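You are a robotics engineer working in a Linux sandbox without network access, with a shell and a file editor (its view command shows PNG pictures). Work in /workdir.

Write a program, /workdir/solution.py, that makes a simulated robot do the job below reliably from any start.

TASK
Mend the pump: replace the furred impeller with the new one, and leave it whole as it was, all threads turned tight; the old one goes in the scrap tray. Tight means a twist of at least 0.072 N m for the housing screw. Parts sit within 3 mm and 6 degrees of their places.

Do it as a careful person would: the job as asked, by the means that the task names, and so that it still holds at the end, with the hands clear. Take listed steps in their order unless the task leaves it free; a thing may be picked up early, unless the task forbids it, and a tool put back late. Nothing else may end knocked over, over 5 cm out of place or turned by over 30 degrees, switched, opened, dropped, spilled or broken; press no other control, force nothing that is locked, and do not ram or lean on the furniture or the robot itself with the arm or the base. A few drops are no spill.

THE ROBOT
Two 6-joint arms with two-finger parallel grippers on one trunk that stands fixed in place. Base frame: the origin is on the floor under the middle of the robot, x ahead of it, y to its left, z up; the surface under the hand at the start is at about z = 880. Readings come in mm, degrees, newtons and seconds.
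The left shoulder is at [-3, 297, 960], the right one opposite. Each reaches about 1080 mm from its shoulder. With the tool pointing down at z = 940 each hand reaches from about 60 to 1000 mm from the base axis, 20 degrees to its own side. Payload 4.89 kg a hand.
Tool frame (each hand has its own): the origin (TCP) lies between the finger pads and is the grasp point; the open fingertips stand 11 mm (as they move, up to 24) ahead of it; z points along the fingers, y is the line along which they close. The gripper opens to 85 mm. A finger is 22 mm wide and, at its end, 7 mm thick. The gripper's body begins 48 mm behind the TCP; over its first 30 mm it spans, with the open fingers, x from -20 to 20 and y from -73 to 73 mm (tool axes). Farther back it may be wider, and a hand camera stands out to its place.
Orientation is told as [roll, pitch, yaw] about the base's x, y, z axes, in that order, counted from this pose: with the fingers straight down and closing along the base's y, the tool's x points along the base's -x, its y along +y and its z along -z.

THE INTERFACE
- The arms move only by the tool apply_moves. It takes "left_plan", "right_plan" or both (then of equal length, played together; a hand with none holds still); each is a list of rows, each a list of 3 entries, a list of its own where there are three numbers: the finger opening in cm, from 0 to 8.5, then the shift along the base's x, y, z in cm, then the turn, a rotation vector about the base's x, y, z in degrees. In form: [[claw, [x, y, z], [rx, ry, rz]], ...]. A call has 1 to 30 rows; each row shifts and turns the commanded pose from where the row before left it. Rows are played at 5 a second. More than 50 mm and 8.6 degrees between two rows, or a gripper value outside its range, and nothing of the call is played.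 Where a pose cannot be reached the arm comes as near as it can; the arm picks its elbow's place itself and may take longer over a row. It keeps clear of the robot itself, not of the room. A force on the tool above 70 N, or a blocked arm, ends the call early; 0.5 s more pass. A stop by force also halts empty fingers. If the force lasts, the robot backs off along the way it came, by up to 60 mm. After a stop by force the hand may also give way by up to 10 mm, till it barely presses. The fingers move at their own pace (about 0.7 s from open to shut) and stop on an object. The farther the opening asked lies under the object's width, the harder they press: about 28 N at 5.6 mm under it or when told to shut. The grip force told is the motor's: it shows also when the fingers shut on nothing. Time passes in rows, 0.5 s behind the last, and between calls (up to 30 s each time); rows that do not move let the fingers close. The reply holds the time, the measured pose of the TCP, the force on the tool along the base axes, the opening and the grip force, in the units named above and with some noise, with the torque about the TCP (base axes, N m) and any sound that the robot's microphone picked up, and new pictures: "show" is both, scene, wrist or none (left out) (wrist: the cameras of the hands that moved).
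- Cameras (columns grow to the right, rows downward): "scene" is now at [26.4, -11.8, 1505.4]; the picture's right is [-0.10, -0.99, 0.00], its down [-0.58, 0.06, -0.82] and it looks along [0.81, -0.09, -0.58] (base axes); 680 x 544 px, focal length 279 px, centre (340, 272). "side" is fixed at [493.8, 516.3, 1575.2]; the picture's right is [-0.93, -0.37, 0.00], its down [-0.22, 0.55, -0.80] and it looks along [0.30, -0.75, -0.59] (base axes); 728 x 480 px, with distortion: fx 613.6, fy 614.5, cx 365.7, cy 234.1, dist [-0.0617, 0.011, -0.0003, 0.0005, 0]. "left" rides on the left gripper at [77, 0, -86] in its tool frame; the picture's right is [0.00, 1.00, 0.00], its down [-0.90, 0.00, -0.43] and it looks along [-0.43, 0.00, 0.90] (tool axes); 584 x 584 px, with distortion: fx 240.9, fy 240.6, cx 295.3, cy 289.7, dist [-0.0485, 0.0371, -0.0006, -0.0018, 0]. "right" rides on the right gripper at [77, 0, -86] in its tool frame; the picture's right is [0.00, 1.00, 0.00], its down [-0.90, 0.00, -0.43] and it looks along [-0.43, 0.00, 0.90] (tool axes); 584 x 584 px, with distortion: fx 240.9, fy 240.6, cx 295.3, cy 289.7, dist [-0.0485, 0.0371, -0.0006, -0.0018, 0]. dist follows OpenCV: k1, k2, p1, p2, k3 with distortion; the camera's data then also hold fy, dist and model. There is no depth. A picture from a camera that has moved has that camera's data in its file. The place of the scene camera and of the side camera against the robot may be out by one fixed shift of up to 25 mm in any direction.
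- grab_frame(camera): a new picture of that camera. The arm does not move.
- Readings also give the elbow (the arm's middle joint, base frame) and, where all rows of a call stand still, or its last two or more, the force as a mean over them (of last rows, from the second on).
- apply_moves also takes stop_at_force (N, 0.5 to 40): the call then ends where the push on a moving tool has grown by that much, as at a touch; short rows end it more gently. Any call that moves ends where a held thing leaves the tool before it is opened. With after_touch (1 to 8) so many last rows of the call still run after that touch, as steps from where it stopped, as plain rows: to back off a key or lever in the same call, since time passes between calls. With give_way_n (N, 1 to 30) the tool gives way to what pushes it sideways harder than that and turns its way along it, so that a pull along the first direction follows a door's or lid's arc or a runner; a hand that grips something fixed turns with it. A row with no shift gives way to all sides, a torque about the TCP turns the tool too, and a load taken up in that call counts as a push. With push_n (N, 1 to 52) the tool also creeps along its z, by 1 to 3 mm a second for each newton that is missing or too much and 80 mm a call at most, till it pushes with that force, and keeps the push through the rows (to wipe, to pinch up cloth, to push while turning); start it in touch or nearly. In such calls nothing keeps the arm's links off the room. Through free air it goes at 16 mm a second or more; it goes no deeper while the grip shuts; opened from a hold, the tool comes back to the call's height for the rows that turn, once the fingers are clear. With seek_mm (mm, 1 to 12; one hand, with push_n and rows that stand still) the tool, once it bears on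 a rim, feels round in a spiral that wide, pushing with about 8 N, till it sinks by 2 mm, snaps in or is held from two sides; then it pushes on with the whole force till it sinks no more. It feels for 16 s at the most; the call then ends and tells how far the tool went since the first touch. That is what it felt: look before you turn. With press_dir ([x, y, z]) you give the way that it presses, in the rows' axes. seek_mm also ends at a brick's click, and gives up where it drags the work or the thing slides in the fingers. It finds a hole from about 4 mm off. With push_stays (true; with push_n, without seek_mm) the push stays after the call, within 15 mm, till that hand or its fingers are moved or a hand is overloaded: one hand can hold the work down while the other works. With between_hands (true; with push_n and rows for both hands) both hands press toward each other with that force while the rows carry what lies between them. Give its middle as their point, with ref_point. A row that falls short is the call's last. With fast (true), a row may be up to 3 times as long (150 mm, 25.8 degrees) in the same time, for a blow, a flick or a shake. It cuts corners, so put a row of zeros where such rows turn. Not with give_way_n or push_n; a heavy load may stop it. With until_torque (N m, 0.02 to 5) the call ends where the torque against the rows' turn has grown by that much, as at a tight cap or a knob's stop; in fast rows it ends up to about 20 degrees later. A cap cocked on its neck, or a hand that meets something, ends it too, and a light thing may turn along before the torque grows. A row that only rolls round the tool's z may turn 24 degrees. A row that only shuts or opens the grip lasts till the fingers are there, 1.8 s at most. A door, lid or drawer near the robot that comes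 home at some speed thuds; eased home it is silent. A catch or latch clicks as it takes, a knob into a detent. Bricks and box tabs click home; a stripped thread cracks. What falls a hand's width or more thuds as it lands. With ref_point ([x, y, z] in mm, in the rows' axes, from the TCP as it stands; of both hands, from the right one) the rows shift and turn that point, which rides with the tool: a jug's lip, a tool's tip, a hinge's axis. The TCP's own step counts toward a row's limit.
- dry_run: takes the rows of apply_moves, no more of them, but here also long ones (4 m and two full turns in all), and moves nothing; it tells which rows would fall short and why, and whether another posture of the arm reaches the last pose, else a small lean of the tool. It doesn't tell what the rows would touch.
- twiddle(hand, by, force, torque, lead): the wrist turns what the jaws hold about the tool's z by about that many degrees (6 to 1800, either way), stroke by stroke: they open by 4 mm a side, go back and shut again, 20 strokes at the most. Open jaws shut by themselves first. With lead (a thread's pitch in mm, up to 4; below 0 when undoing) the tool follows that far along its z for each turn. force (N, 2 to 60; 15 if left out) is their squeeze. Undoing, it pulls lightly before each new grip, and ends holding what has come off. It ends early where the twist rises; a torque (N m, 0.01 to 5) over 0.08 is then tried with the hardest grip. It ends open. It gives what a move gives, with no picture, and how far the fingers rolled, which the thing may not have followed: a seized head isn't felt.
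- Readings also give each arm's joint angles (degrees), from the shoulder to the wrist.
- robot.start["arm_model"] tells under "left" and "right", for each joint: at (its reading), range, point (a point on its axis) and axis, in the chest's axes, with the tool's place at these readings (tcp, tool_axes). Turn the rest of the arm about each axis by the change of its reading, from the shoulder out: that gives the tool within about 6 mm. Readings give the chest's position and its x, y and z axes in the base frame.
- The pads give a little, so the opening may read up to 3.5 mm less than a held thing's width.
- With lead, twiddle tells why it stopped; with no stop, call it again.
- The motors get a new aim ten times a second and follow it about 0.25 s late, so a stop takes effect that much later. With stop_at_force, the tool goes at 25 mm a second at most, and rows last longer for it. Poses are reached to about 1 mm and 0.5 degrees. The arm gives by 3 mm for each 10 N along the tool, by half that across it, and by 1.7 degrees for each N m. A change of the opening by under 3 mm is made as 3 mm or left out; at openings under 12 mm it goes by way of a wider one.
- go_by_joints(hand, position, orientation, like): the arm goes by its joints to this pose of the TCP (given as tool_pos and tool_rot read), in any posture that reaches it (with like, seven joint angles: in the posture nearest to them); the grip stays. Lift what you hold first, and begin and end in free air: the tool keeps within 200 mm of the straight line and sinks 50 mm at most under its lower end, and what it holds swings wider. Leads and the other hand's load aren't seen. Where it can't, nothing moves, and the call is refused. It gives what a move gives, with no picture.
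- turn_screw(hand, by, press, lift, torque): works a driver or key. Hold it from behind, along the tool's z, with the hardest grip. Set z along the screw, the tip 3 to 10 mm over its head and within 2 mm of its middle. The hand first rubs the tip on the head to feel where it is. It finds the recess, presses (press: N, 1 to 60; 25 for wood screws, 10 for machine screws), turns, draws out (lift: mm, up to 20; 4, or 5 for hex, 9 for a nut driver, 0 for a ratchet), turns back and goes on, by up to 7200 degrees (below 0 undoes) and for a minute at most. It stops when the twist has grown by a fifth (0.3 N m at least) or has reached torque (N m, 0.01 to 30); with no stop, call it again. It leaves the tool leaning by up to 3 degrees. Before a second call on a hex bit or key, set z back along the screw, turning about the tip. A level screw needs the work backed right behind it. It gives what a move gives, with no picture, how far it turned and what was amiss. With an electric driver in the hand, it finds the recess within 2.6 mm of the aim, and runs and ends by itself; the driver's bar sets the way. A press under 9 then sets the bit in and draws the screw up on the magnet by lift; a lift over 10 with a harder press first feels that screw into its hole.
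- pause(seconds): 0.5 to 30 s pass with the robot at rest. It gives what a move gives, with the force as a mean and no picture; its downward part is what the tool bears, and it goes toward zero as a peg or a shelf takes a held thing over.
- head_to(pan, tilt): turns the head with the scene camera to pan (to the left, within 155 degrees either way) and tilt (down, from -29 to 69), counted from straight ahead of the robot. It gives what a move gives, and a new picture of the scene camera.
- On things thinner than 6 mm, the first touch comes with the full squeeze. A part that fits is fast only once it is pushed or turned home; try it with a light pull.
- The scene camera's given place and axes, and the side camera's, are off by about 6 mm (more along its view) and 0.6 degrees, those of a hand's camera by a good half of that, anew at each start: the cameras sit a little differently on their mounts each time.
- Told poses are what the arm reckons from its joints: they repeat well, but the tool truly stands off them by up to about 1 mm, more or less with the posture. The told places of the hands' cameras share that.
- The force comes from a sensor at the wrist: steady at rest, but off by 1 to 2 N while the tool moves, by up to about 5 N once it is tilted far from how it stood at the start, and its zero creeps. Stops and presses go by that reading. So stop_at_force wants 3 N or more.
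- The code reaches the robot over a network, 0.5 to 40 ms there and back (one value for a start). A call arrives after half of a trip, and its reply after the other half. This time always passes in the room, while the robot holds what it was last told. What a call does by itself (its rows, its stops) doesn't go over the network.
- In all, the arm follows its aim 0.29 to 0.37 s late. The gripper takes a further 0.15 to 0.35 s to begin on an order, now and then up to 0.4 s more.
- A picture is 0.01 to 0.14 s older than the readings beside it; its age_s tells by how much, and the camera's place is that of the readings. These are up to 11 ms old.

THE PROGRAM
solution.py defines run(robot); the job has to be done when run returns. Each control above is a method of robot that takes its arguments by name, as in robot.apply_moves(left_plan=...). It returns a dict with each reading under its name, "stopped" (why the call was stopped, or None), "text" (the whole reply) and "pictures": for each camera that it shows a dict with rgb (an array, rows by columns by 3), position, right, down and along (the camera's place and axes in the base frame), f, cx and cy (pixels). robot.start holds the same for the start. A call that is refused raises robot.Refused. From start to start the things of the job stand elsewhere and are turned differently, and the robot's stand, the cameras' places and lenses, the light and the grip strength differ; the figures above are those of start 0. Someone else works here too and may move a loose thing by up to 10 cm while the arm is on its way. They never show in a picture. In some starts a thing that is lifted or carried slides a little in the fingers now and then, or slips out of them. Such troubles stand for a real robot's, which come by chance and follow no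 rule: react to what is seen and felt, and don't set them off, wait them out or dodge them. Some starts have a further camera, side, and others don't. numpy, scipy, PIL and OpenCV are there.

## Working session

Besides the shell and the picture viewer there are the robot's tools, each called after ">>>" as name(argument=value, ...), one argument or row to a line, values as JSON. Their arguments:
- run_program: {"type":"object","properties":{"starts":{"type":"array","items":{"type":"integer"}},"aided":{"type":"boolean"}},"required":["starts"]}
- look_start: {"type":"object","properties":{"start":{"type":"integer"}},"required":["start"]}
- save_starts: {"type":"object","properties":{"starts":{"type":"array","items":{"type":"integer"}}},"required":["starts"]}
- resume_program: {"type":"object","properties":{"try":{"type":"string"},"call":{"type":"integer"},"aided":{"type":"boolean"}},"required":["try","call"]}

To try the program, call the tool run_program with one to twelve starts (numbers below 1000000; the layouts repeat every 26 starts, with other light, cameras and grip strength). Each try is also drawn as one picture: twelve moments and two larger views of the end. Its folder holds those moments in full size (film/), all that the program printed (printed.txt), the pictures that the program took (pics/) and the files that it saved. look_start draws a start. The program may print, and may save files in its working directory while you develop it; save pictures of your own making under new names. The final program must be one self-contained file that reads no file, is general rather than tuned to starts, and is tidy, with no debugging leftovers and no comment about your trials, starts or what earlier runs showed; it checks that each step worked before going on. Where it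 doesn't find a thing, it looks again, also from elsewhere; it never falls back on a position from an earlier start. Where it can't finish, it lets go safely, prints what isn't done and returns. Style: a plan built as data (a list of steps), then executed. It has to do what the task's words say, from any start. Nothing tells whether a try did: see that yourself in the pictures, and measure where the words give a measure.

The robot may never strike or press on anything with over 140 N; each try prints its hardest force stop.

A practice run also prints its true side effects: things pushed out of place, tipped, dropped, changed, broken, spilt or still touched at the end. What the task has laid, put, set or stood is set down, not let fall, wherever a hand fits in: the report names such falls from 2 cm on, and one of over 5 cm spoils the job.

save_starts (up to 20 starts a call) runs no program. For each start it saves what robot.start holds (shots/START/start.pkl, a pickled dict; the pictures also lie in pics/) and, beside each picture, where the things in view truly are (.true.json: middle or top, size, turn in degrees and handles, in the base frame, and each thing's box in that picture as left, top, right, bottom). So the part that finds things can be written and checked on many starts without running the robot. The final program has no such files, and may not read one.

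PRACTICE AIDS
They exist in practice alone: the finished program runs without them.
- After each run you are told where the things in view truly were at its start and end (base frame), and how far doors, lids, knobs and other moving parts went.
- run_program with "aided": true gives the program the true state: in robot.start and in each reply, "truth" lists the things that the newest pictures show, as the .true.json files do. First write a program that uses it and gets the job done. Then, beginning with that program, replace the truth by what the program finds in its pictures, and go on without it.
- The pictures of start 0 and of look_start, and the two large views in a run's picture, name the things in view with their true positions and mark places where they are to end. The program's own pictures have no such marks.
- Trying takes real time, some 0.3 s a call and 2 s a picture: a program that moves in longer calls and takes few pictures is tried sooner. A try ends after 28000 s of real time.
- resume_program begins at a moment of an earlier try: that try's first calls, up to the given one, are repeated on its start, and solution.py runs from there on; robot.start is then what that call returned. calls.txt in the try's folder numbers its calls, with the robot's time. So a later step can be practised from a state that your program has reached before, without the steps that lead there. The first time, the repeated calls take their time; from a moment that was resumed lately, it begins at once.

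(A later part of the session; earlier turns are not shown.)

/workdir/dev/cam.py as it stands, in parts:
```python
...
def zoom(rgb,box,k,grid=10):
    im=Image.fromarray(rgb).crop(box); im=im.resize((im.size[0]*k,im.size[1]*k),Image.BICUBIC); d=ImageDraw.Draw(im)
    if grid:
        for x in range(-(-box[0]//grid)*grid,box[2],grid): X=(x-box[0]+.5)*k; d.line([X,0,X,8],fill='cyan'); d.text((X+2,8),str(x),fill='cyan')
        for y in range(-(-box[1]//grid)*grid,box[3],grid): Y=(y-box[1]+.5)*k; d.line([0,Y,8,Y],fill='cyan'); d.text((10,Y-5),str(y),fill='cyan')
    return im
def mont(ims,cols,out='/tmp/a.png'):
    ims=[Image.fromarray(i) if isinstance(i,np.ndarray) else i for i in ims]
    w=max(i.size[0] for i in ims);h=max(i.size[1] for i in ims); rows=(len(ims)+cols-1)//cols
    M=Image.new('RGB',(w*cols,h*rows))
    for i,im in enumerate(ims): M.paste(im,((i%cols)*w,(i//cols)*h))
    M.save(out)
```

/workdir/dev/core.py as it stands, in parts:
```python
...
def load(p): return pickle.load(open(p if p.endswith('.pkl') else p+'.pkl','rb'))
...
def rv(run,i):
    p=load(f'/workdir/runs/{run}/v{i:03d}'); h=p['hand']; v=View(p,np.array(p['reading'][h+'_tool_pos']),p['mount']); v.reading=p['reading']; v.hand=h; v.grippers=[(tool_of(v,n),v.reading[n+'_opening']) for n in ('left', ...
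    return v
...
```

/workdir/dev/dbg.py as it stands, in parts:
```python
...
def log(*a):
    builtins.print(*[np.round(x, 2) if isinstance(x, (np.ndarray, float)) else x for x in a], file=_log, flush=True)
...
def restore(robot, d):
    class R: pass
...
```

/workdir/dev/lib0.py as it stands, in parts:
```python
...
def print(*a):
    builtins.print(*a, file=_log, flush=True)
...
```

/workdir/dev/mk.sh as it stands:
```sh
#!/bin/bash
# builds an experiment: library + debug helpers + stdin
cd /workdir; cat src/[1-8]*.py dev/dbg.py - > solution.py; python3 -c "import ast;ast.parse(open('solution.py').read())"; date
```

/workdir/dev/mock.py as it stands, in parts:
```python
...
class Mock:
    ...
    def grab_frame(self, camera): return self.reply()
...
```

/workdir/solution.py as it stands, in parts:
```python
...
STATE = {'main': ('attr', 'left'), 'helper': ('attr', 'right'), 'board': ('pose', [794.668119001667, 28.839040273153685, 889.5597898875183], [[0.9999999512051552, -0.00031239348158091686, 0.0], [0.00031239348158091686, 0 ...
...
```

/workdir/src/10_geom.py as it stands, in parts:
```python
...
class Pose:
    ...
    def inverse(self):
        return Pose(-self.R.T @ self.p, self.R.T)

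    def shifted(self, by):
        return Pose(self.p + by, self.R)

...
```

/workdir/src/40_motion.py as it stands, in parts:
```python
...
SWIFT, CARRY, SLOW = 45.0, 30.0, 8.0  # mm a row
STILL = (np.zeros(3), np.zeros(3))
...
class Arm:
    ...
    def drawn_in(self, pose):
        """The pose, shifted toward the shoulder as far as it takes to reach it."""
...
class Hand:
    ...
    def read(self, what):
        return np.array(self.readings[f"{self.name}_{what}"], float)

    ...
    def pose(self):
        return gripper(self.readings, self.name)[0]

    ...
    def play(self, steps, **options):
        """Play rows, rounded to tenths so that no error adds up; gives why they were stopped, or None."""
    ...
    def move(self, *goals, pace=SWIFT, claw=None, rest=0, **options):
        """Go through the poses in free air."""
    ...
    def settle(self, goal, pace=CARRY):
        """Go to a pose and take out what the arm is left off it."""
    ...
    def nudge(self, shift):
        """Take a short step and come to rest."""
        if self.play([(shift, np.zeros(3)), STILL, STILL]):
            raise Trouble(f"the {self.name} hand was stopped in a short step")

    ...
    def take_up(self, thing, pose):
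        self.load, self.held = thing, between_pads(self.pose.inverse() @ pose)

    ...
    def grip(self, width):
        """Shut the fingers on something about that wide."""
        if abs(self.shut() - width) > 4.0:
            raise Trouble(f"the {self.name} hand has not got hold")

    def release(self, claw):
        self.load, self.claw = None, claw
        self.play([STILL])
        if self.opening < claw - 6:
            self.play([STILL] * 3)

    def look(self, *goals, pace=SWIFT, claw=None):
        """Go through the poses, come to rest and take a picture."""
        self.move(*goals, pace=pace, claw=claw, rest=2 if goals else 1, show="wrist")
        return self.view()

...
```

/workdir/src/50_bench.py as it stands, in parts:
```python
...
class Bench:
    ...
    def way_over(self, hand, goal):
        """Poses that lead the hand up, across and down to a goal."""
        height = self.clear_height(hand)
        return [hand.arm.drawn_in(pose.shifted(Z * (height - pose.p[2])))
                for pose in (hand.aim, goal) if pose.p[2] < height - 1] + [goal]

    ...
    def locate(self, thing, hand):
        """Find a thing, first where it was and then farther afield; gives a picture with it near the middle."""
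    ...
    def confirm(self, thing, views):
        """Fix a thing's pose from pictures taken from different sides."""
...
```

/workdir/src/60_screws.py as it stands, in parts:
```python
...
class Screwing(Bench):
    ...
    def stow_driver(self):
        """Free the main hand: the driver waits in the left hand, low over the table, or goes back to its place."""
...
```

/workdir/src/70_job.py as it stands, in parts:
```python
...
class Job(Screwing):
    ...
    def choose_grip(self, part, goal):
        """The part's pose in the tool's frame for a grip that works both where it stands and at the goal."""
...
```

```bash
cd /workdir; cut -c1-200 runs/041_start200/log.txt | sed -n 8,100p
```

```text
  pic 2 right
      fit screwdriver [850.47 -44.74 906.65] 1.0 92.8 share 0.79 colour 1.0
reach [ 11.35  42.82   0.    54.88  99.99  78.21 -78.95] [ 11.35  42.47   0.    42.31  87.06  78.21 -78.95]
  pic 3 left
    [([795.0, 78.0, 962.0], 0), ([795.0, -18.0, 962.0], 0)]
  pic 4 left
over t 349.2 left [795.0, 88.7, 997.6] [0.1, -12.3, -90.4] F [-0.2, -0.2, -0.3] T [0.02, -0.04, 0.0] op 22.1 0.0 J 54.3 -79.1 
   over [([795.0, 78.0, 962.0], 0), ([795.0, -18.0, 962.0], 0)]
met False
  pic 5 left
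down t 351.6 left [795.3, 85.4, 986.8] [0.1, -12.3, -90.4] F [0.7, -0.9, -0.2] T [0.11, 0.09, -0.03] op 22.1 0.0 J 55.1 -78.8 
   down [([795.0, 78.0, 962.0], 0), ([795.0, -18.0, 962.0], 0)]
grip t 353.7 left [795.2, 85.4, 986.8] [0.1, -12.3, -90.4] F [0.1, -0.5, 0.0] T [0.07, 0.05, -0.02] op 8.8 22.0 J 55.1 -78.8 
  pic 6 left
shut t 354.5 left [795.2, 85.4, 986.8] [0.1, -12.3, -90.4] F [0.2, -0.4, -0.2] T [0.06, 0.08, -0.03] op 8.8 21.6 J 55.1 -78.8 
   shut [([796.0, 78.0, 962.0], 0), ([795.0, -18.0, 962.0], 0)]
lift t 355.7 left [795.3, 85.6, 988.2] [0.1, -12.3, -90.4] F [-0.1, 0.0, -0.5] T [-0.03, -0.01, 0.0] op 8.8 22.0 J 55.0 -78.8 
lift t 356.9 left [795.4, 85.4, 989.1] [0.1, -12.3, -90.4] F [0.0, 0.4, -0.4] T [-0.08, -0.01, -0.02] op 8.8 21.2 J 54.9 -78.8 
lift t 358.1 left [795.4, 85.3, 990.9] [0.1, -12.3, -90.4] F [-0.1, -0.7, -0.3] T [0.08, -0.02, -0.01] op 8.8 21.8 J 54.7 -78.8 
lift t 359.4 left [795.3, 85.5, 994.2] [0.1, -12.3, -90.4] F [-0.4, -0.3, -0.2] T [0.04, -0.05, -0.01] op 8.8 22.0 J 54.3 -78.8 
lift t 360.6 left [795.2, 85.3, 1000.5] [0.1, -12.3, -90.4] F [-0.2, -0.2, -0.4] T [0.01, -0.04, -0.02] op 8.8 21.5 J 53.6 -78.8 
  pic 7 left
lifted t 361.4 left [795.2, 85.3, 1000.5] [0.1, -12.3, -90.4] F [-0.4, 0.0, -0.2] T [-0.01, -0.05, -0.02] op 8.8 21.9 J 53.6 -78.8 
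   lifted [([796.0, 78.0, 975.0], 0), ([795.0, -18.0, 962.0], 0)]
  pic 8 left
    [([775.0, -171.0, 938.0], 0), ([795.0, -18.0, 962.0], 0)]
  pic 9 left
over block t 370.7 left [768.3, -166.4, 943.1] [0.4, -12.1, -40.1] F [-0.5, -0.8, -0.6] T [0.08, -0.07, 0.01] op 8.8 21.8 J 31.5 -9.0 
   over block [([775.0, -171.0, 918.0], 1), ([795.0, -18.0, 962.0], 0)]
in 4.8 t 371.9 left [768.3, -166.4, 943.1] [0.4, -12.1, -40.1] F [-0.9, -0.6, -0.4] T [0.06, -0.13, 0.02] op 8.8 22.1 J 31.5 -9.0 
in 3.9 t 373.1 left [768.4, -166.5, 942.2] [0.4, -12.1, -40.1] F [0.0, -1.0, -1.0] T [0.12, -0.03, 0.02] op 8.8 21.9 J 31.7 -9.0 
in 2.9 t 374.4 left [768.4, -166.5, 941.2] [0.4, -12.1, -40.1] F [0.0, -1.0, 0.2] T [0.13, 0.01, 0.03] op 8.8 21.7 J 31.8 -9.0 
in 1.9 t 375.6 left [768.4, -166.6, 940.2] [0.4, -12.1, -40.1] F [0.0, -1.1, -0.3] T [0.14, -0.01, 0.04] op 8.8 21.9 J 31.9 -9.0 
in 0.6 t 376.8 left [768.4, -166.4, 938.9] [0.4, -12.1, -40.1] F [-0.4, -1.0, 0.1] T [0.13, -0.05, 0.04] op 8.8 21.9 J 32.1 -9.0 
in 0.7 t 378.0 left [768.4, -166.4, 939.0] [0.4, -12.1, -40.1] F [-0.4, -1.1, 0.2] T [0.14, -0.05, 0.05] op 8.8 21.5 J 32.1 -9.0 
in -0.2 t 379.2 left [768.3, -166.4, 938.1] [0.4, -12.1, -40.1] F [-0.2, -0.6, 0.6] T [0.09, 0.0, 0.03] op 8.8 21.7 J 32.2 -9.0 
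in -1.2 t 380.4 left [768.4, -166.4, 937.1] [0.4, -12.1, -40.1] F [1.0, -0.5, 0.5] T [0.06, 0.16, 0.0] op 8.8 21.7 J 32.3 -9.0 
in -2.1 t 381.6 left [768.6, -166.4, 936.2] [0.4, -12.1, -40.1] F [-0.1, -0.8, -0.1] T [0.1, 0.0, 0.03] op 8.8 22.0 J 32.5 -9.0 
in -3.1 t 382.9 left [768.4, -166.3, 935.2] [0.4, -12.1, -40.1] F [-0.1, -0.7, 0.0] T [0.09, 0.0, 0.03] op 8.8 21.7 J 32.6 -9.0 
in -3.1 t 384.1 left [768.3, -166.3, 935.2] [0.4, -12.1, -40.1] F [0.2, -0.7, -0.1] T [0.09, 0.03, 0.03] op 8.8 21.9 J 32.6 -9.0 
in -4.1 t 385.3 left [768.4, -166.5, 934.2] [0.4, -12.1, -40.1] F [0.3, -1.0, 0.3] T [0.12, 0.06, 0.02] op 8.8 22.1 J 32.7 -9.0 
in -5.1 t 386.5 left [768.2, -166.5, 933.2] [0.4, -12.1, -40.1] F [-0.3, -0.9, 0.6] T [0.13, -0.03, 0.04] op 8.8 22.0 J 32.8 -9.0 
in -5.7 t 387.7 left [768.4, -166.4, 932.6] [0.4, -12.1, -40.1] F [0.3, -1.0, 1.1] T [0.14, 0.04, 0.03] op 8.8 21.1 J 32.9 -9.0 
in -5.7 t 388.9 left [768.4, -166.5, 932.6] [0.4, -12.1, -40.1] F [0.9, -1.4, 3.2] T [0.19, 0.07, 0.03] op 8.8 21.5 J 32.9 -9.0 
  pic 10 left
in block t 389.7 left [768.4, -166.5, 932.6] [0.4, -12.1, -40.1] F [1.0, -1.3, 2.5] T [0.15, 0.07, 0.02] op 8.8 21.5 J 32.9 -9.0 
   in block [([774.0, -171.0, 907.0], 1), ([795.0, -18.0, 962.0], 0)]
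  pic 11 left
released t 391.8 left [768.4, -166.4, 931.7] [0.4, -12.1, -40.1] F [-0.1, -1.5, 1.0] T [0.23, 0.03, 0.04] op 22.1 0.1 J 33.1 -9.0 
   released [([774.0, -171.0, 902.0], 0), ([795.0, -18.0, 962.0], 0)]
  pic 12 left
left t 394.0 left [768.0, -166.5, 956.0] [0.4, -12.1, -40.1] F [-0.1, -0.9, -0.4] T [0.1, -0.02, 0.0] op 22.1 0.0 J 29.9 -9.0 
   left [([774.0, -171.0, 902.0], 0), ([795.0, -18.0, 962.0], 0)]
reach None None
```

```bash
cd /workdir && python3 - <<'E'
import sys; sys.path.insert(0,'dev')
from core import *
d=load('shots/0/start')
for n in ('left','right'):
    m=d['arm_model'][n]; print(n,m['range'],m['at']); print(np.round(m['axis'],2).tolist()); print(np.round(m['point']).tolist())
ims=[]
for i in range(3,13):
    v=rv('041_start200',i); ims.append(zoom(v.rgb,(235,225,355,385),3,0))
mont(ims,5)
E
```

```text
left [[-170.0, 170.0], [-95.0, 112.0], [0.0, 0.0], [2.0, 164.0], [-66.0, 273.0], [-170.0, 170.0], [-175.0, 175.0]] [27.35, -6.95, 0.01, 78.83, 71.88, 89.97, 27.3]
[[0.0, 0.0, -1.0], [0.46, 0.89, 0.0], [0.0, 0.0, 0.0], [0.46, 0.89, 0.0], [-0.46, -0.89, 0.0], [0.89, -0.46, 0.0], [0.0, 0.0, 1.0]]
[[60.0, 420.0, 0.0], [-3.0, 297.0, 0.0], [-3.0, 297.0, 0.0], [11.0, 437.0, 422.0], [342.0, 266.0, 544.0], [284.0, 153.0, 544.0], [372.0, 107.0, 444.0]]
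right [[-170.0, 170.0], [-95.0, 112.0], [0.0, 0.0], [2.0, 164.0], [-66.0, 273.0], [-170.0, 170.0], [-175.0, 175.0]] [-18.66, 6.22, 0.0, 81.05, 87.31, 89.98, -18.67]
[[0.0, 0.0, 1.0], [0.32, 0.95, 0.0], [0.0, 0.0, 0.0], [0.32, 0.95, 0.0], [-0.32, -0.95, 0.0], [-0.95, 0.32, -0.0], [0.0, 0.0, -1.0]]
[[60.0, -420.0, 0.0], [104.0, -289.0, 0.0], [104.0, -289.0, 0.0], [106.0, -428.0, 422.0], [477.0, -553.0, 441.0], [518.0, -433.0, 441.0], [612.0, -465.0, 341.0]]
```

View /tmp/a.png

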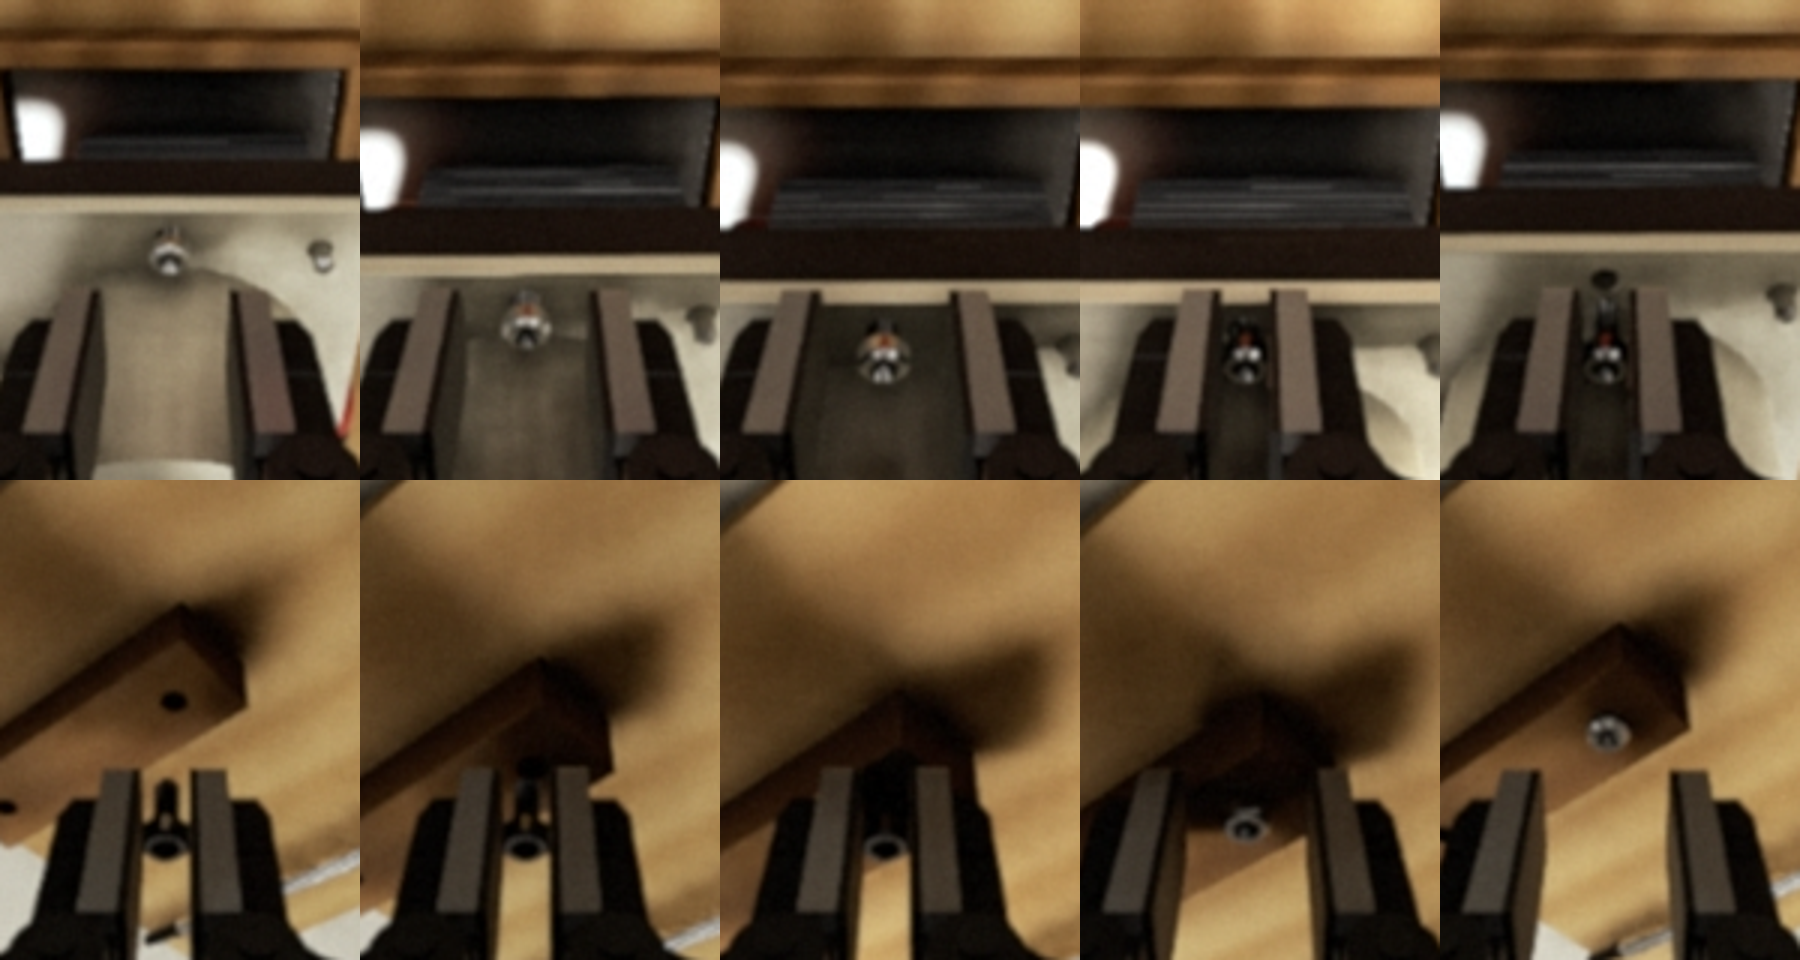

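```bash
cd /workdir && for r in runs/03[4-9]_start*; do n=$(grep -n "STEP fit the housing" $r/log.txt | head -1 | cut -d: -f1); [ -z "$n" ] && continue; echo "== $r"; head -$n $r/log.txt | grep "T housing screw" | tail -2 | cut -c22-70 | tr '\n' ' '; echo; tail -n +$n $r/log.txt | grep -m4 "T housing screw\|TROUBLE" | cut -c1-70 | tr '\n' ' '; echo; done 2>/dev/null | cut -c1-260 | head -120
```

```text
== runs/035_start100
609.0, 129.0, 945.0] 46.0 0 [937.0, 953.0] 607.0, 33.0, 945.0] 39.0 0 [937.0, 953.0] 
    T housing screw [609.0, 127.0, 888.0] 46.0 0 [880.0, 896.0]     T housing screw [607.0, 31.0, 888.0] 39.0 0 [880.0, 896.0]     T housing screw [745.0, 127.0, 1022.0] 47.0 0 [1014.0, 1030.0]     T housing screw [744.0, 31.0, 1022.0] 39.0 0 [1014.0, 1030.0] 
== runs/035_start101
659.0, -21.0, 946.0] 80.0 0 [938.0, 954.0] 660.0, -117.0, 946.0] 74.0 0 [938.0, 954.0] 
    T housing screw [660.0, -22.0, 888.0] 79.0 0 [880.0, 896.0]     T housing screw [660.0, -118.0, 888.0] 73.0 0 [880.0, 896.0]     T housing screw [796.0, -23.0, 1022.0] 79.0 0 [1014.0, 1030.0]     T housing screw [797.0, -120.0, 1022.0] 72.0 0 [1014.0, 1030
== runs/035_start102
708.0, -71.0, 947.0] 75.0 1 [939.0, 955.0] 709.0, -167.0, 946.0] 158.0 1 [938.0, 954.0] 
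    T housing screw [707.0, -71.0, 888.0] 75.0 0 [880.0, 896.0]     T housing screw [711.0, -170.0, 887.0] 161.0 38 [877.0, 897.0]     T housing screw [845.0, -72.0, 1022.0] 75.0 0 [1014.0, 1030.0]     T housing screw [846.0, -168.0, 1022.0] 149.0 0 [1014.0, 1
== runs/035_start103
610.0, 192.0, 946.0] 52.0 0 [938.0, 954.0] 610.0, 96.0, 946.0] 40.0 0 [938.0, 954.0] 
    T housing screw [610.0, 192.0, 888.0] 52.0 0 [880.0, 896.0]     T housing screw [610.0, 96.0, 888.0] 40.0 0 [880.0, 896.0]     T housing screw [744.0, 127.0, 1022.0] 54.0 0 [1014.0, 1030.0]     T housing screw [744.0, 32.0, 1022.0] 40.0 0 [1014.0, 1030.0] 
== runs/035_start104
658.0, -74.0, 946.0] -105.0 0 [938.0, 954.0] 658.0, -170.0, 947.0] 69.0 0 [938.0, 955.0] 
    T housing screw [656.0, -73.0, 888.0] -104.0 0 [880.0, 896.0]     T housing screw [658.0, -169.0, 888.0] 70.0 0 [880.0, 896.0]     T housing screw [795.0, -74.0, 1022.0] -108.0 0 [1014.0, 1030.0]     T housing screw [796.0, -170.0, 1022.0] 71.0 0 [1014.0, 
== runs/035_start105
658.0, 141.0, 946.0] 44.0 0 [938.0, 954.0] 658.0, 44.0, 946.0] 38.0 0 [938.0, 954.0] 
    T housing screw [657.0, 141.0, 888.0] 44.0 0 [880.0, 896.0]     T housing screw [657.0, 44.0, 888.0] 38.0 0 [880.0, 896.0]     T housing screw [795.0, 78.0, 1022.0] 44.0 0 [1014.0, 1030.0]     T housing screw [794.0, -18.0, 1021.0] 36.0 0 [1013.0, 1029.0] 
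== runs/035_start106
658.0, 38.0, 946.0] 77.0 0 [938.0, 954.0] 659.0, -58.0, 946.0] 67.0 0 [938.0, 954.0] 
    T housing screw [660.0, 38.0, 888.0] 76.0 0 [880.0, 896.0]     T housing screw [661.0, -58.0, 888.0] 67.0 0 [880.0, 896.0]     T housing screw [796.0, -24.0, 1022.0] 75.0 0 [1014.0, 1030.0]     T housing screw [796.0, -120.0, 1022.0] 68.0 0 [1014.0, 1030.0
== runs/035_start107
607.0, 182.0, 946.0] 45.0 1 [938.0, 954.0] 606.0, 86.0, 947.0] 40.0 1 [938.0, 955.0] 
    T housing screw [607.0, 183.0, 888.0] 45.0 0 [880.0, 896.0]     T housing screw [607.0, 86.0, 888.0] 40.0 0 [880.0, 896.0]     T housing screw [744.0, 126.0, 1022.0] 45.0 0 [1014.0, 1030.0]     T housing screw [744.0, 29.0, 1022.0] 38.0 0 [1014.0, 1030.0] 
== runs/035_start108
706.0, -73.0, 888.0] 75.0 0 [880.0, 896.0] 708.0, -169.0, 888.0] 68.0 0 [880.0, 896.0] 
    T housing screw [706.0, -73.0, 888.0] 75.0 0 [880.0, 896.0]     T housing screw [708.0, -169.0, 888.0] 68.0 0 [880.0, 896.0]     T housing screw [844.0, -73.0, 1022.0] 73.0 0 [1014.0, 1030.0]     T housing screw [845.0, -169.0, 1022.0] 70.0 0 [1014.0, 1030
== runs/035_start110
660.0, -23.0, 946.0] 168.0 0 [938.0, 954.0] 661.0, -120.0, 947.0] 79.0 0 [939.0, 955.0] 
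    T housing screw [660.0, -22.0, 888.0] 168.0 0 [880.0, 896.0]     T housing screw [660.0, -119.0, 888.0] 79.0 0 [880.0, 896.0]     T housing screw [796.0, -24.0, 1022.0] 167.0 0 [1014.0, 1030.0]     T housing screw [797.0, -120.0, 1022.0] 78.0 0 [1014.0, 10
== runs/035_start111
610.0, 165.0, 946.0] 46.0 0 [938.0, 954.0] 609.0, 69.0, 946.0] 39.0 0 [938.0, 954.0] 
    T housing screw [611.0, 166.0, 888.0] 46.0 0 [880.0, 896.0]     T housing screw [609.0, 70.0, 888.0] 38.0 0 [880.0, 896.0]     T housing screw [744.0, 128.0, 1022.0] 47.0 0 [1014.0, 1030.0]     T housing screw [743.0, 32.0, 1022.0] 37.0 0 [1014.0, 1030.0] 
```

```bash
cd /workdir && cat > dev/t54.py <<'E'
import glob,re
for f in sorted(glob.glob('/workdir/runs/03[0-9]_start*/log.txt')):
    L=open(f).read().split('\n')
    idx=[i for i,l in enumerate(L) if l.startswith('SEAT housing')]
    if not idx: continue
    i=idx[0]
    def sc(l):
        m=re.search(r'T housing screw \[([^]]*)\] (\S+) (\S+)',l); 
        return (tuple(float(x) for x in m.group(1).split(',')),float(m.group(2)),float(m.group(3))) if m else None
    before=[sc(l) for l in L[:i] if sc(l)][-2:]; after=[sc(l) for l in L[i:] if sc(l)][:2]
    print(f.split('/')[-2],' '.join(f'({p[0]:.0f},{p[1]:.0f},{p[2]:.0f}) y{y:.0f} t{t:.0f}' for p,y,t in before),' -> ',' '.join(f'({p[0]:.0f},{p[1]:.0f},{p[2]:.0f}) y{y:.0f} t{t:.0f}' for p,y,t in after))
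E
python3 dev/t54.py
```

```text
035_start100 (745,127,1022) y47 t0 (744,31,1022) y39 t0  ->  (746,128,962) y47 t0 (745,32,962) y-30 t0
035_start101 (796,-23,1022) y79 t0 (797,-120,1022) y72 t0  ->  (795,-22,962) y77 t0 (777,-109,964) y87 t78
035_start102 (845,-72,1022) y75 t0 (846,-168,1022) y149 t0  ->  (845,-72,962) y73 t0 (845,-168,962) y149 t0
035_start103 (744,127,1022) y54 t0 (744,32,1022) y40 t0  ->  (745,128,962) y35 t0 (745,32,962) y30 t0
035_start104 (795,-74,1022) y-108 t0 (796,-170,1022) y71 t0  ->  (795,-73,962) y-108 t0 (795,-169,962) y70 t0
035_start105 (795,78,1022) y44 t0 (794,-18,1021) y36 t0  ->  (795,78,962) y43 t0 (795,-18,962) y35 t0
035_start106 (796,-24,1022) y75 t0 (796,-120,1022) y68 t0  ->  (795,-22,962) y51 t0 (795,-118,962) y73 t0
035_start107 (744,126,1022) y45 t0 (744,29,1022) y38 t0  ->  (745,128,962) y40 t0 (745,32,962) y94 t0
035_start108 (844,-73,1022) y73 t0 (845,-169,1022) y70 t0  ->  (844,-72,962) y21 t0 (845,-168,962) y-139 t0
035_start110 (796,-24,1022) y167 t0 (797,-120,1022) y78 t0  ->  (795,-22,962) y167 t0 (795,-118,962) y77 t0
035_start111 (744,128,1022) y47 t0 (743,32,1022) y37 t0  ->  (745,128,962) y48 t0 (745,32,962) y57 t0
```

```bash
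cd /workdir && (echo "STATE = $(cat runs/040_start200/step6.txt)"; cat <<'E'
def S(job):
    o = job.robot.grab_frame(camera='scene')
    s = sorted([(t['centre'], t['yaw'], t.get('tilt')) for t in o.get('truth') or [] if t['name'] == 'housing screw'], key=lambda q: -q[0][1])
    if len(s) < 2:
        o = job.robot.grab_frame(camera=job.main.name)
        s = sorted([(t['centre'], t['yaw'], t.get('tilt')) for t in o.get('truth') or [] if t['name'] == 'housing screw'], key=lambda q: -q[0][1])
    h = [(t['centre'], t['yaw'], t.get('tilt'), t['foot_top_z']) for t in o.get('truth') or [] if t['name'] == 'pump housing']
    return s, h
def run(robot):
    job = restore(robot, STATE)
    job.stow_driver()
    hand, part = job.main, job.housing
    far = job.locate(part, hand)
    held = job.choose_grip(part, job.pump)
    over = hand.arm.drawn_in((part.pose @ held.inverse()).shifted(part.pose.R[:, 2] * 40))
    job.confirm(part, [far, hand.look(*job.way_over(hand, over), claw=part.claw)])
    seat = part.pose @ held.inverse()
    hand.settle(seat.shifted(Z * 25), pace=15); hand.settle(seat, pace=4)
    hand.grip(part.width); hand.take_up(part, part.pose)
    log('start', *S(job))
    for recipe in 'bbbbbbbbbbbbccccccccaaaaaaaadddd':
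        hand.move(seat.shifted(Z * 13.5), pace=3); hand.settle(seat.shifted(Z * 13.5), pace=SLOW)
        log('up  ', *S(job), hand.pose.p - seat.p)
        f0 = hand.force
        if recipe == 'a': hand.move(seat.shifted(Z * 0.5), pace=2.5)
        if recipe == 'b': hand.play([(-13 * Z, np.zeros(3)), STILL])
        if recipe == 'c':
            hand.settle(seat.shifted(Z * 8.5), pace=2.5); hand.release(part.claw); hand.play([STILL] * 2)
        if recipe == 'd':
            hand.settle(seat.shifted(Z * 7.5), pace=2.5)
            for k in range(10):
                hand.nudge(-0.5 * Z); log('    ', hand.pose.p - seat.p, hand.force - f0, S(job)[0])
            hand.move(seat.shifted(Z * 0.5), pace=2.5)
        s, h = S(job)
        log(recipe, 'dn', s, h, hand.pose.p - seat.p, hand.force - f0)
        if recipe == 'c':
            hand.settle(seat, pace=4); hand.grip(part.width); hand.take_up(part, part.pose)
        if not any(q[0][2] == 962 and q[2] < 10 for q in s): break
E
) | dev/mk.sh
```

```text
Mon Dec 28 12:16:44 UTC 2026
```

>>> resume_program(
  try="040_start200",
  call=118,
  aided=true,
)

```text
start 200: the program ran to its end; ended at 399 s after 81 calls; force stops 0; side effects: drainpump housing is still touched; picture: runs/042_start200/film.png
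truly, at the start (base frame, mm): new impeller middle [751.0, -79.0, 903.0], turned -169.0 degrees; pump housing middle [786.0, 30.0, 998.0], turned -90.0 degrees; housing screw middle [795.0, 78.0, 957.0], turned -90.0 degrees; housing screw middle [795.0, -18.0, 957.0], turned -90.0 degrees; drainpump scrap top [805.0, 220.0, 894.0], turned -90.0 degrees; scrap tray middle [805.0, 220.0, 904.0], turned -90.0 degrees
truly, at the end (base frame, mm): new impeller middle [751.0, -79.0, 903.0], turned -169.0 degrees; strainer middle [795.0, 29.0, 981.0], turned -90.0 degrees; pump housing middle [786.0, 30.0, 998.0], turned -91.0 degrees; housing screw middle [795.0, 80.0, 963.0], turned 70.0 degrees; housing screw middle [796.0, -20.0, 963.0], turned 149.0 degrees; drainpump scrap top [805.0, 220.0, 894.0], turned -90.0 degrees; pump motor middle [795.0, 30.0, 934.0], turned -90.0 degrees; drain pump job board middle [805.0, 30.0, 893.0], turned -90.0 degrees; cross screwdriver middle [851.0, -146.0, 905.0], turned -90.0 degrees; scrap tray middle [805.0, 220.0, 904.0], turned -90.0 degrees; drain pump leaflet middle [1062.0, 114.0, 1013.0], turned -89.0 degrees; washed stamp middle [950.0, -310.0, 915.0], turned -90.0 degrees; ticket printer power switch middle [1104.0, -250.0, 944.0], turned to -0.0 degrees (shut 0.0, open 24.0)
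truly, parts that move: ticket printer power switch turns from 0 (shut) to 24 (open) degrees: -0 at the start, -0 to -0 on the way, -0 at the end; ticket printer print key slides from 0 (shut) to 3 (open) mm: -0 at the start, -0 to -0 on the way, -0 at the end; ticket printer lid turns from 0 (shut) to 95 (open) degrees: -0 at the start, -0 to -0 on the way, -0 at the end
```

```bash
cd /workdir; cut -c1-260 runs/042_start200/log.txt | sed -n '/^start/,$p'
```

```text
start [([795.0, 78.0, 962.0], 133.0, 0), ([795.0, -18.0, 962.0], 127.0, 0)] [([786.0, 29.0, 998.0], -90.0, 0, [956.0, 1040.0])]
up   [([795.0, 77.0, 971.0], 132.0, 1), ([794.0, -19.0, 971.0], 126.0, 1)] [([786.0, 29.0, 1012.0], -90.0, 1, [970.0, 1055.0])] [ 0.24 -0.44 13.67]
b dn [([795.0, 78.0, 962.0], 133.0, 0), ([795.0, -18.0, 962.0], 126.0, 0)] [([786.0, 29.0, 999.0], -90.0, 0, [957.0, 1041.0])] [ 0.34 -0.24  0.77] [0.2 0.6 0.7]
up   [([795.0, 79.0, 971.0], 133.0, 1), ([794.0, -18.0, 970.0], 125.0, 1)] [([786.0, 30.0, 1012.0], -91.0, 1, [969.0, 1055.0])] [ 0.24  0.16 13.47]
b dn [([795.0, 78.0, 962.0], 96.0, 0), ([793.0, -19.0, 962.0], -165.0, 24)] [([786.0, 30.0, 999.0], -91.0, 0, [956.0, 1042.0])] [0.24 0.06 0.47] [-1.1 -0.1  1.5]
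up   [([796.0, 79.0, 971.0], 96.0, 1), ([795.0, -19.0, 970.0], -177.0, 1)] [([786.0, 30.0, 1012.0], -91.0, 1, [969.0, 1055.0])] [ 0.64  0.16 13.47]
b dn [([795.0, 78.0, 962.0], 107.0, 0), ([795.0, -18.0, 962.0], 130.0, 0)] [([786.0, 30.0, 998.0], -91.0, 0, [956.0, 1041.0])] [ 0.54  0.26 -0.03] [-0.3  0.4  1.4]
up   [([795.0, 79.0, 971.0], 107.0, 1), ([794.0, -18.0, 970.0], 130.0, 1)] [([786.0, 30.0, 1011.0], -90.0, 1, [969.0, 1054.0])] [-0.06  0.56 13.17]
b dn [([795.0, 78.0, 962.0], 110.0, 0), ([795.0, -18.0, 962.0], 130.0, 0)] [([786.0, 30.0, 999.0], -90.0, 1, [956.0, 1041.0])] [0.24 0.46 0.57] [0.2 0.6 1.2]
up   [([794.0, 79.0, 971.0], 109.0, 1), ([794.0, -19.0, 970.0], 131.0, 1)] [([786.0, 30.0, 1011.0], -91.0, 1, [968.0, 1054.0])] [ 0.04  0.56 13.57]
b dn [([794.0, 77.0, 963.0], 73.0, 30), ([795.0, -18.0, 962.0], 145.0, 0)] [([786.0, 30.0, 998.0], -91.0, 0, [956.0, 1041.0])] [-0.06  0.36  0.57] [ 0.3 -0.3  1. ]
up   [([795.0, 78.0, 971.0], 64.0, 0), ([796.0, -19.0, 971.0], 146.0, 0)] [([786.0, 30.0, 1012.0], -90.0, 0, [970.0, 1054.0])] [ 0.54  0.56 13.87]
b dn [([795.0, 78.0, 962.0], 64.0, 0), ([795.0, -18.0, 962.0], 138.0, 0)] [([786.0, 30.0, 998.0], -90.0, 0, [956.0, 1040.0])] [0.24 0.16 0.37] [-0.7  0.   0.7]
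up   [([796.0, 79.0, 970.0], 65.0, 0), ([795.0, -19.0, 970.0], 137.0, 0)] [([786.0, 30.0, 1011.0], -91.0, 0, [969.0, 1054.0])] [ 0.54  0.66 13.87]
b dn [([795.0, 80.0, 963.0], 70.0, 23), ([796.0, -20.0, 963.0], 149.0, 30)] [([786.0, 30.0, 998.0], -91.0, 0, [956.0, 1041.0])] [-0.16  0.86  0.77] [0.2 0.4 0.1]
```

```bash
cd /workdir && sed -i "s/for recipe in 'bbbbbbbbbbbbccccccccaaaaaaaadddd'/for recipe in 'ddadadadaaaaaaaadd'/; s/if not any(q\[0\]\[2\] == 962 and q\[2\] < 10 for q in s): break/if not any(abs(q[0][0] - 795) < 5 for q in s): break/; s/for k in range(10):\$/for k in range(8):/" solution.py && sed -i 's/hand.settle(seat.shifted(Z \* 7.5), pace=2.5)/hand.settle(seat.shifted(Z * 7.0), pace=2.5)/' solution.py && grep -n "range(8)" solution.py
```

```text
1851:            for k in range(8):
```

>>> resume_program(
  try="040_start200",
  call=118,
  aided=true,
)

```text
start 200: the program ran to its end; ended at 575 s after 289 calls; force stops 0; side effects: drainpump housing is still touched; picture: runs/043_start200/film.png
truly, at the start (base frame, mm): new impeller middle [751.0, -79.0, 903.0], turned -169.0 degrees; pump housing middle [786.0, 30.0, 998.0], turned -90.0 degrees; housing screw middle [795.0, 78.0, 957.0], turned -90.0 degrees; housing screw middle [795.0, -18.0, 957.0], turned -90.0 degrees; drainpump scrap top [805.0, 220.0, 894.0], turned -90.0 degrees; scrap tray middle [805.0, 220.0, 904.0], turned -90.0 degrees
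truly, at the end (base frame, mm): new impeller middle [751.0, -79.0, 903.0], turned -169.0 degrees; strainer middle [795.0, 30.0, 981.0], turned -90.0 degrees; pump housing middle [787.0, 29.0, 998.0], turned -91.0 degrees; housing screw middle [796.0, 78.0, 962.0], turned 105.0 degrees; housing screw middle [795.0, -18.0, 962.0], turned 164.0 degrees; drainpump scrap top [805.0, 220.0, 894.0], turned -90.0 degrees; pump motor middle [795.0, 30.0, 934.0], turned -91.0 degrees; drain pump job board middle [805.0, 30.0, 893.0], turned -90.0 degrees; cross screwdriver middle [857.0, -147.0, 905.0], turned -91.0 degrees; scrap tray middle [805.0, 220.0, 904.0], turned -90.0 degrees; drain pump leaflet middle [1062.0, 114.0, 1013.0], turned -89.0 degrees; washed stamp middle [950.0, -310.0, 915.0], turned -90.0 degrees; ticket printer power switch middle [1104.0, -250.0, 944.0], turned to -0.0 degrees (shut 0.0, open 24.0)
truly, parts that move: ticket printer power switch turns from 0 (shut) to 24 (open) degrees: -0 at the start, -0 to -0 on the way, -0 at the end; ticket printer print key slides from 0 (shut) to 3 (open) mm: -0 at the start, -0 to -0 on the way, -0 at the end; ticket printer lid turns from 0 (shut) to 95 (open) degrees: -0 at the start, -0 to -0 on the way, -0 at the end
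```

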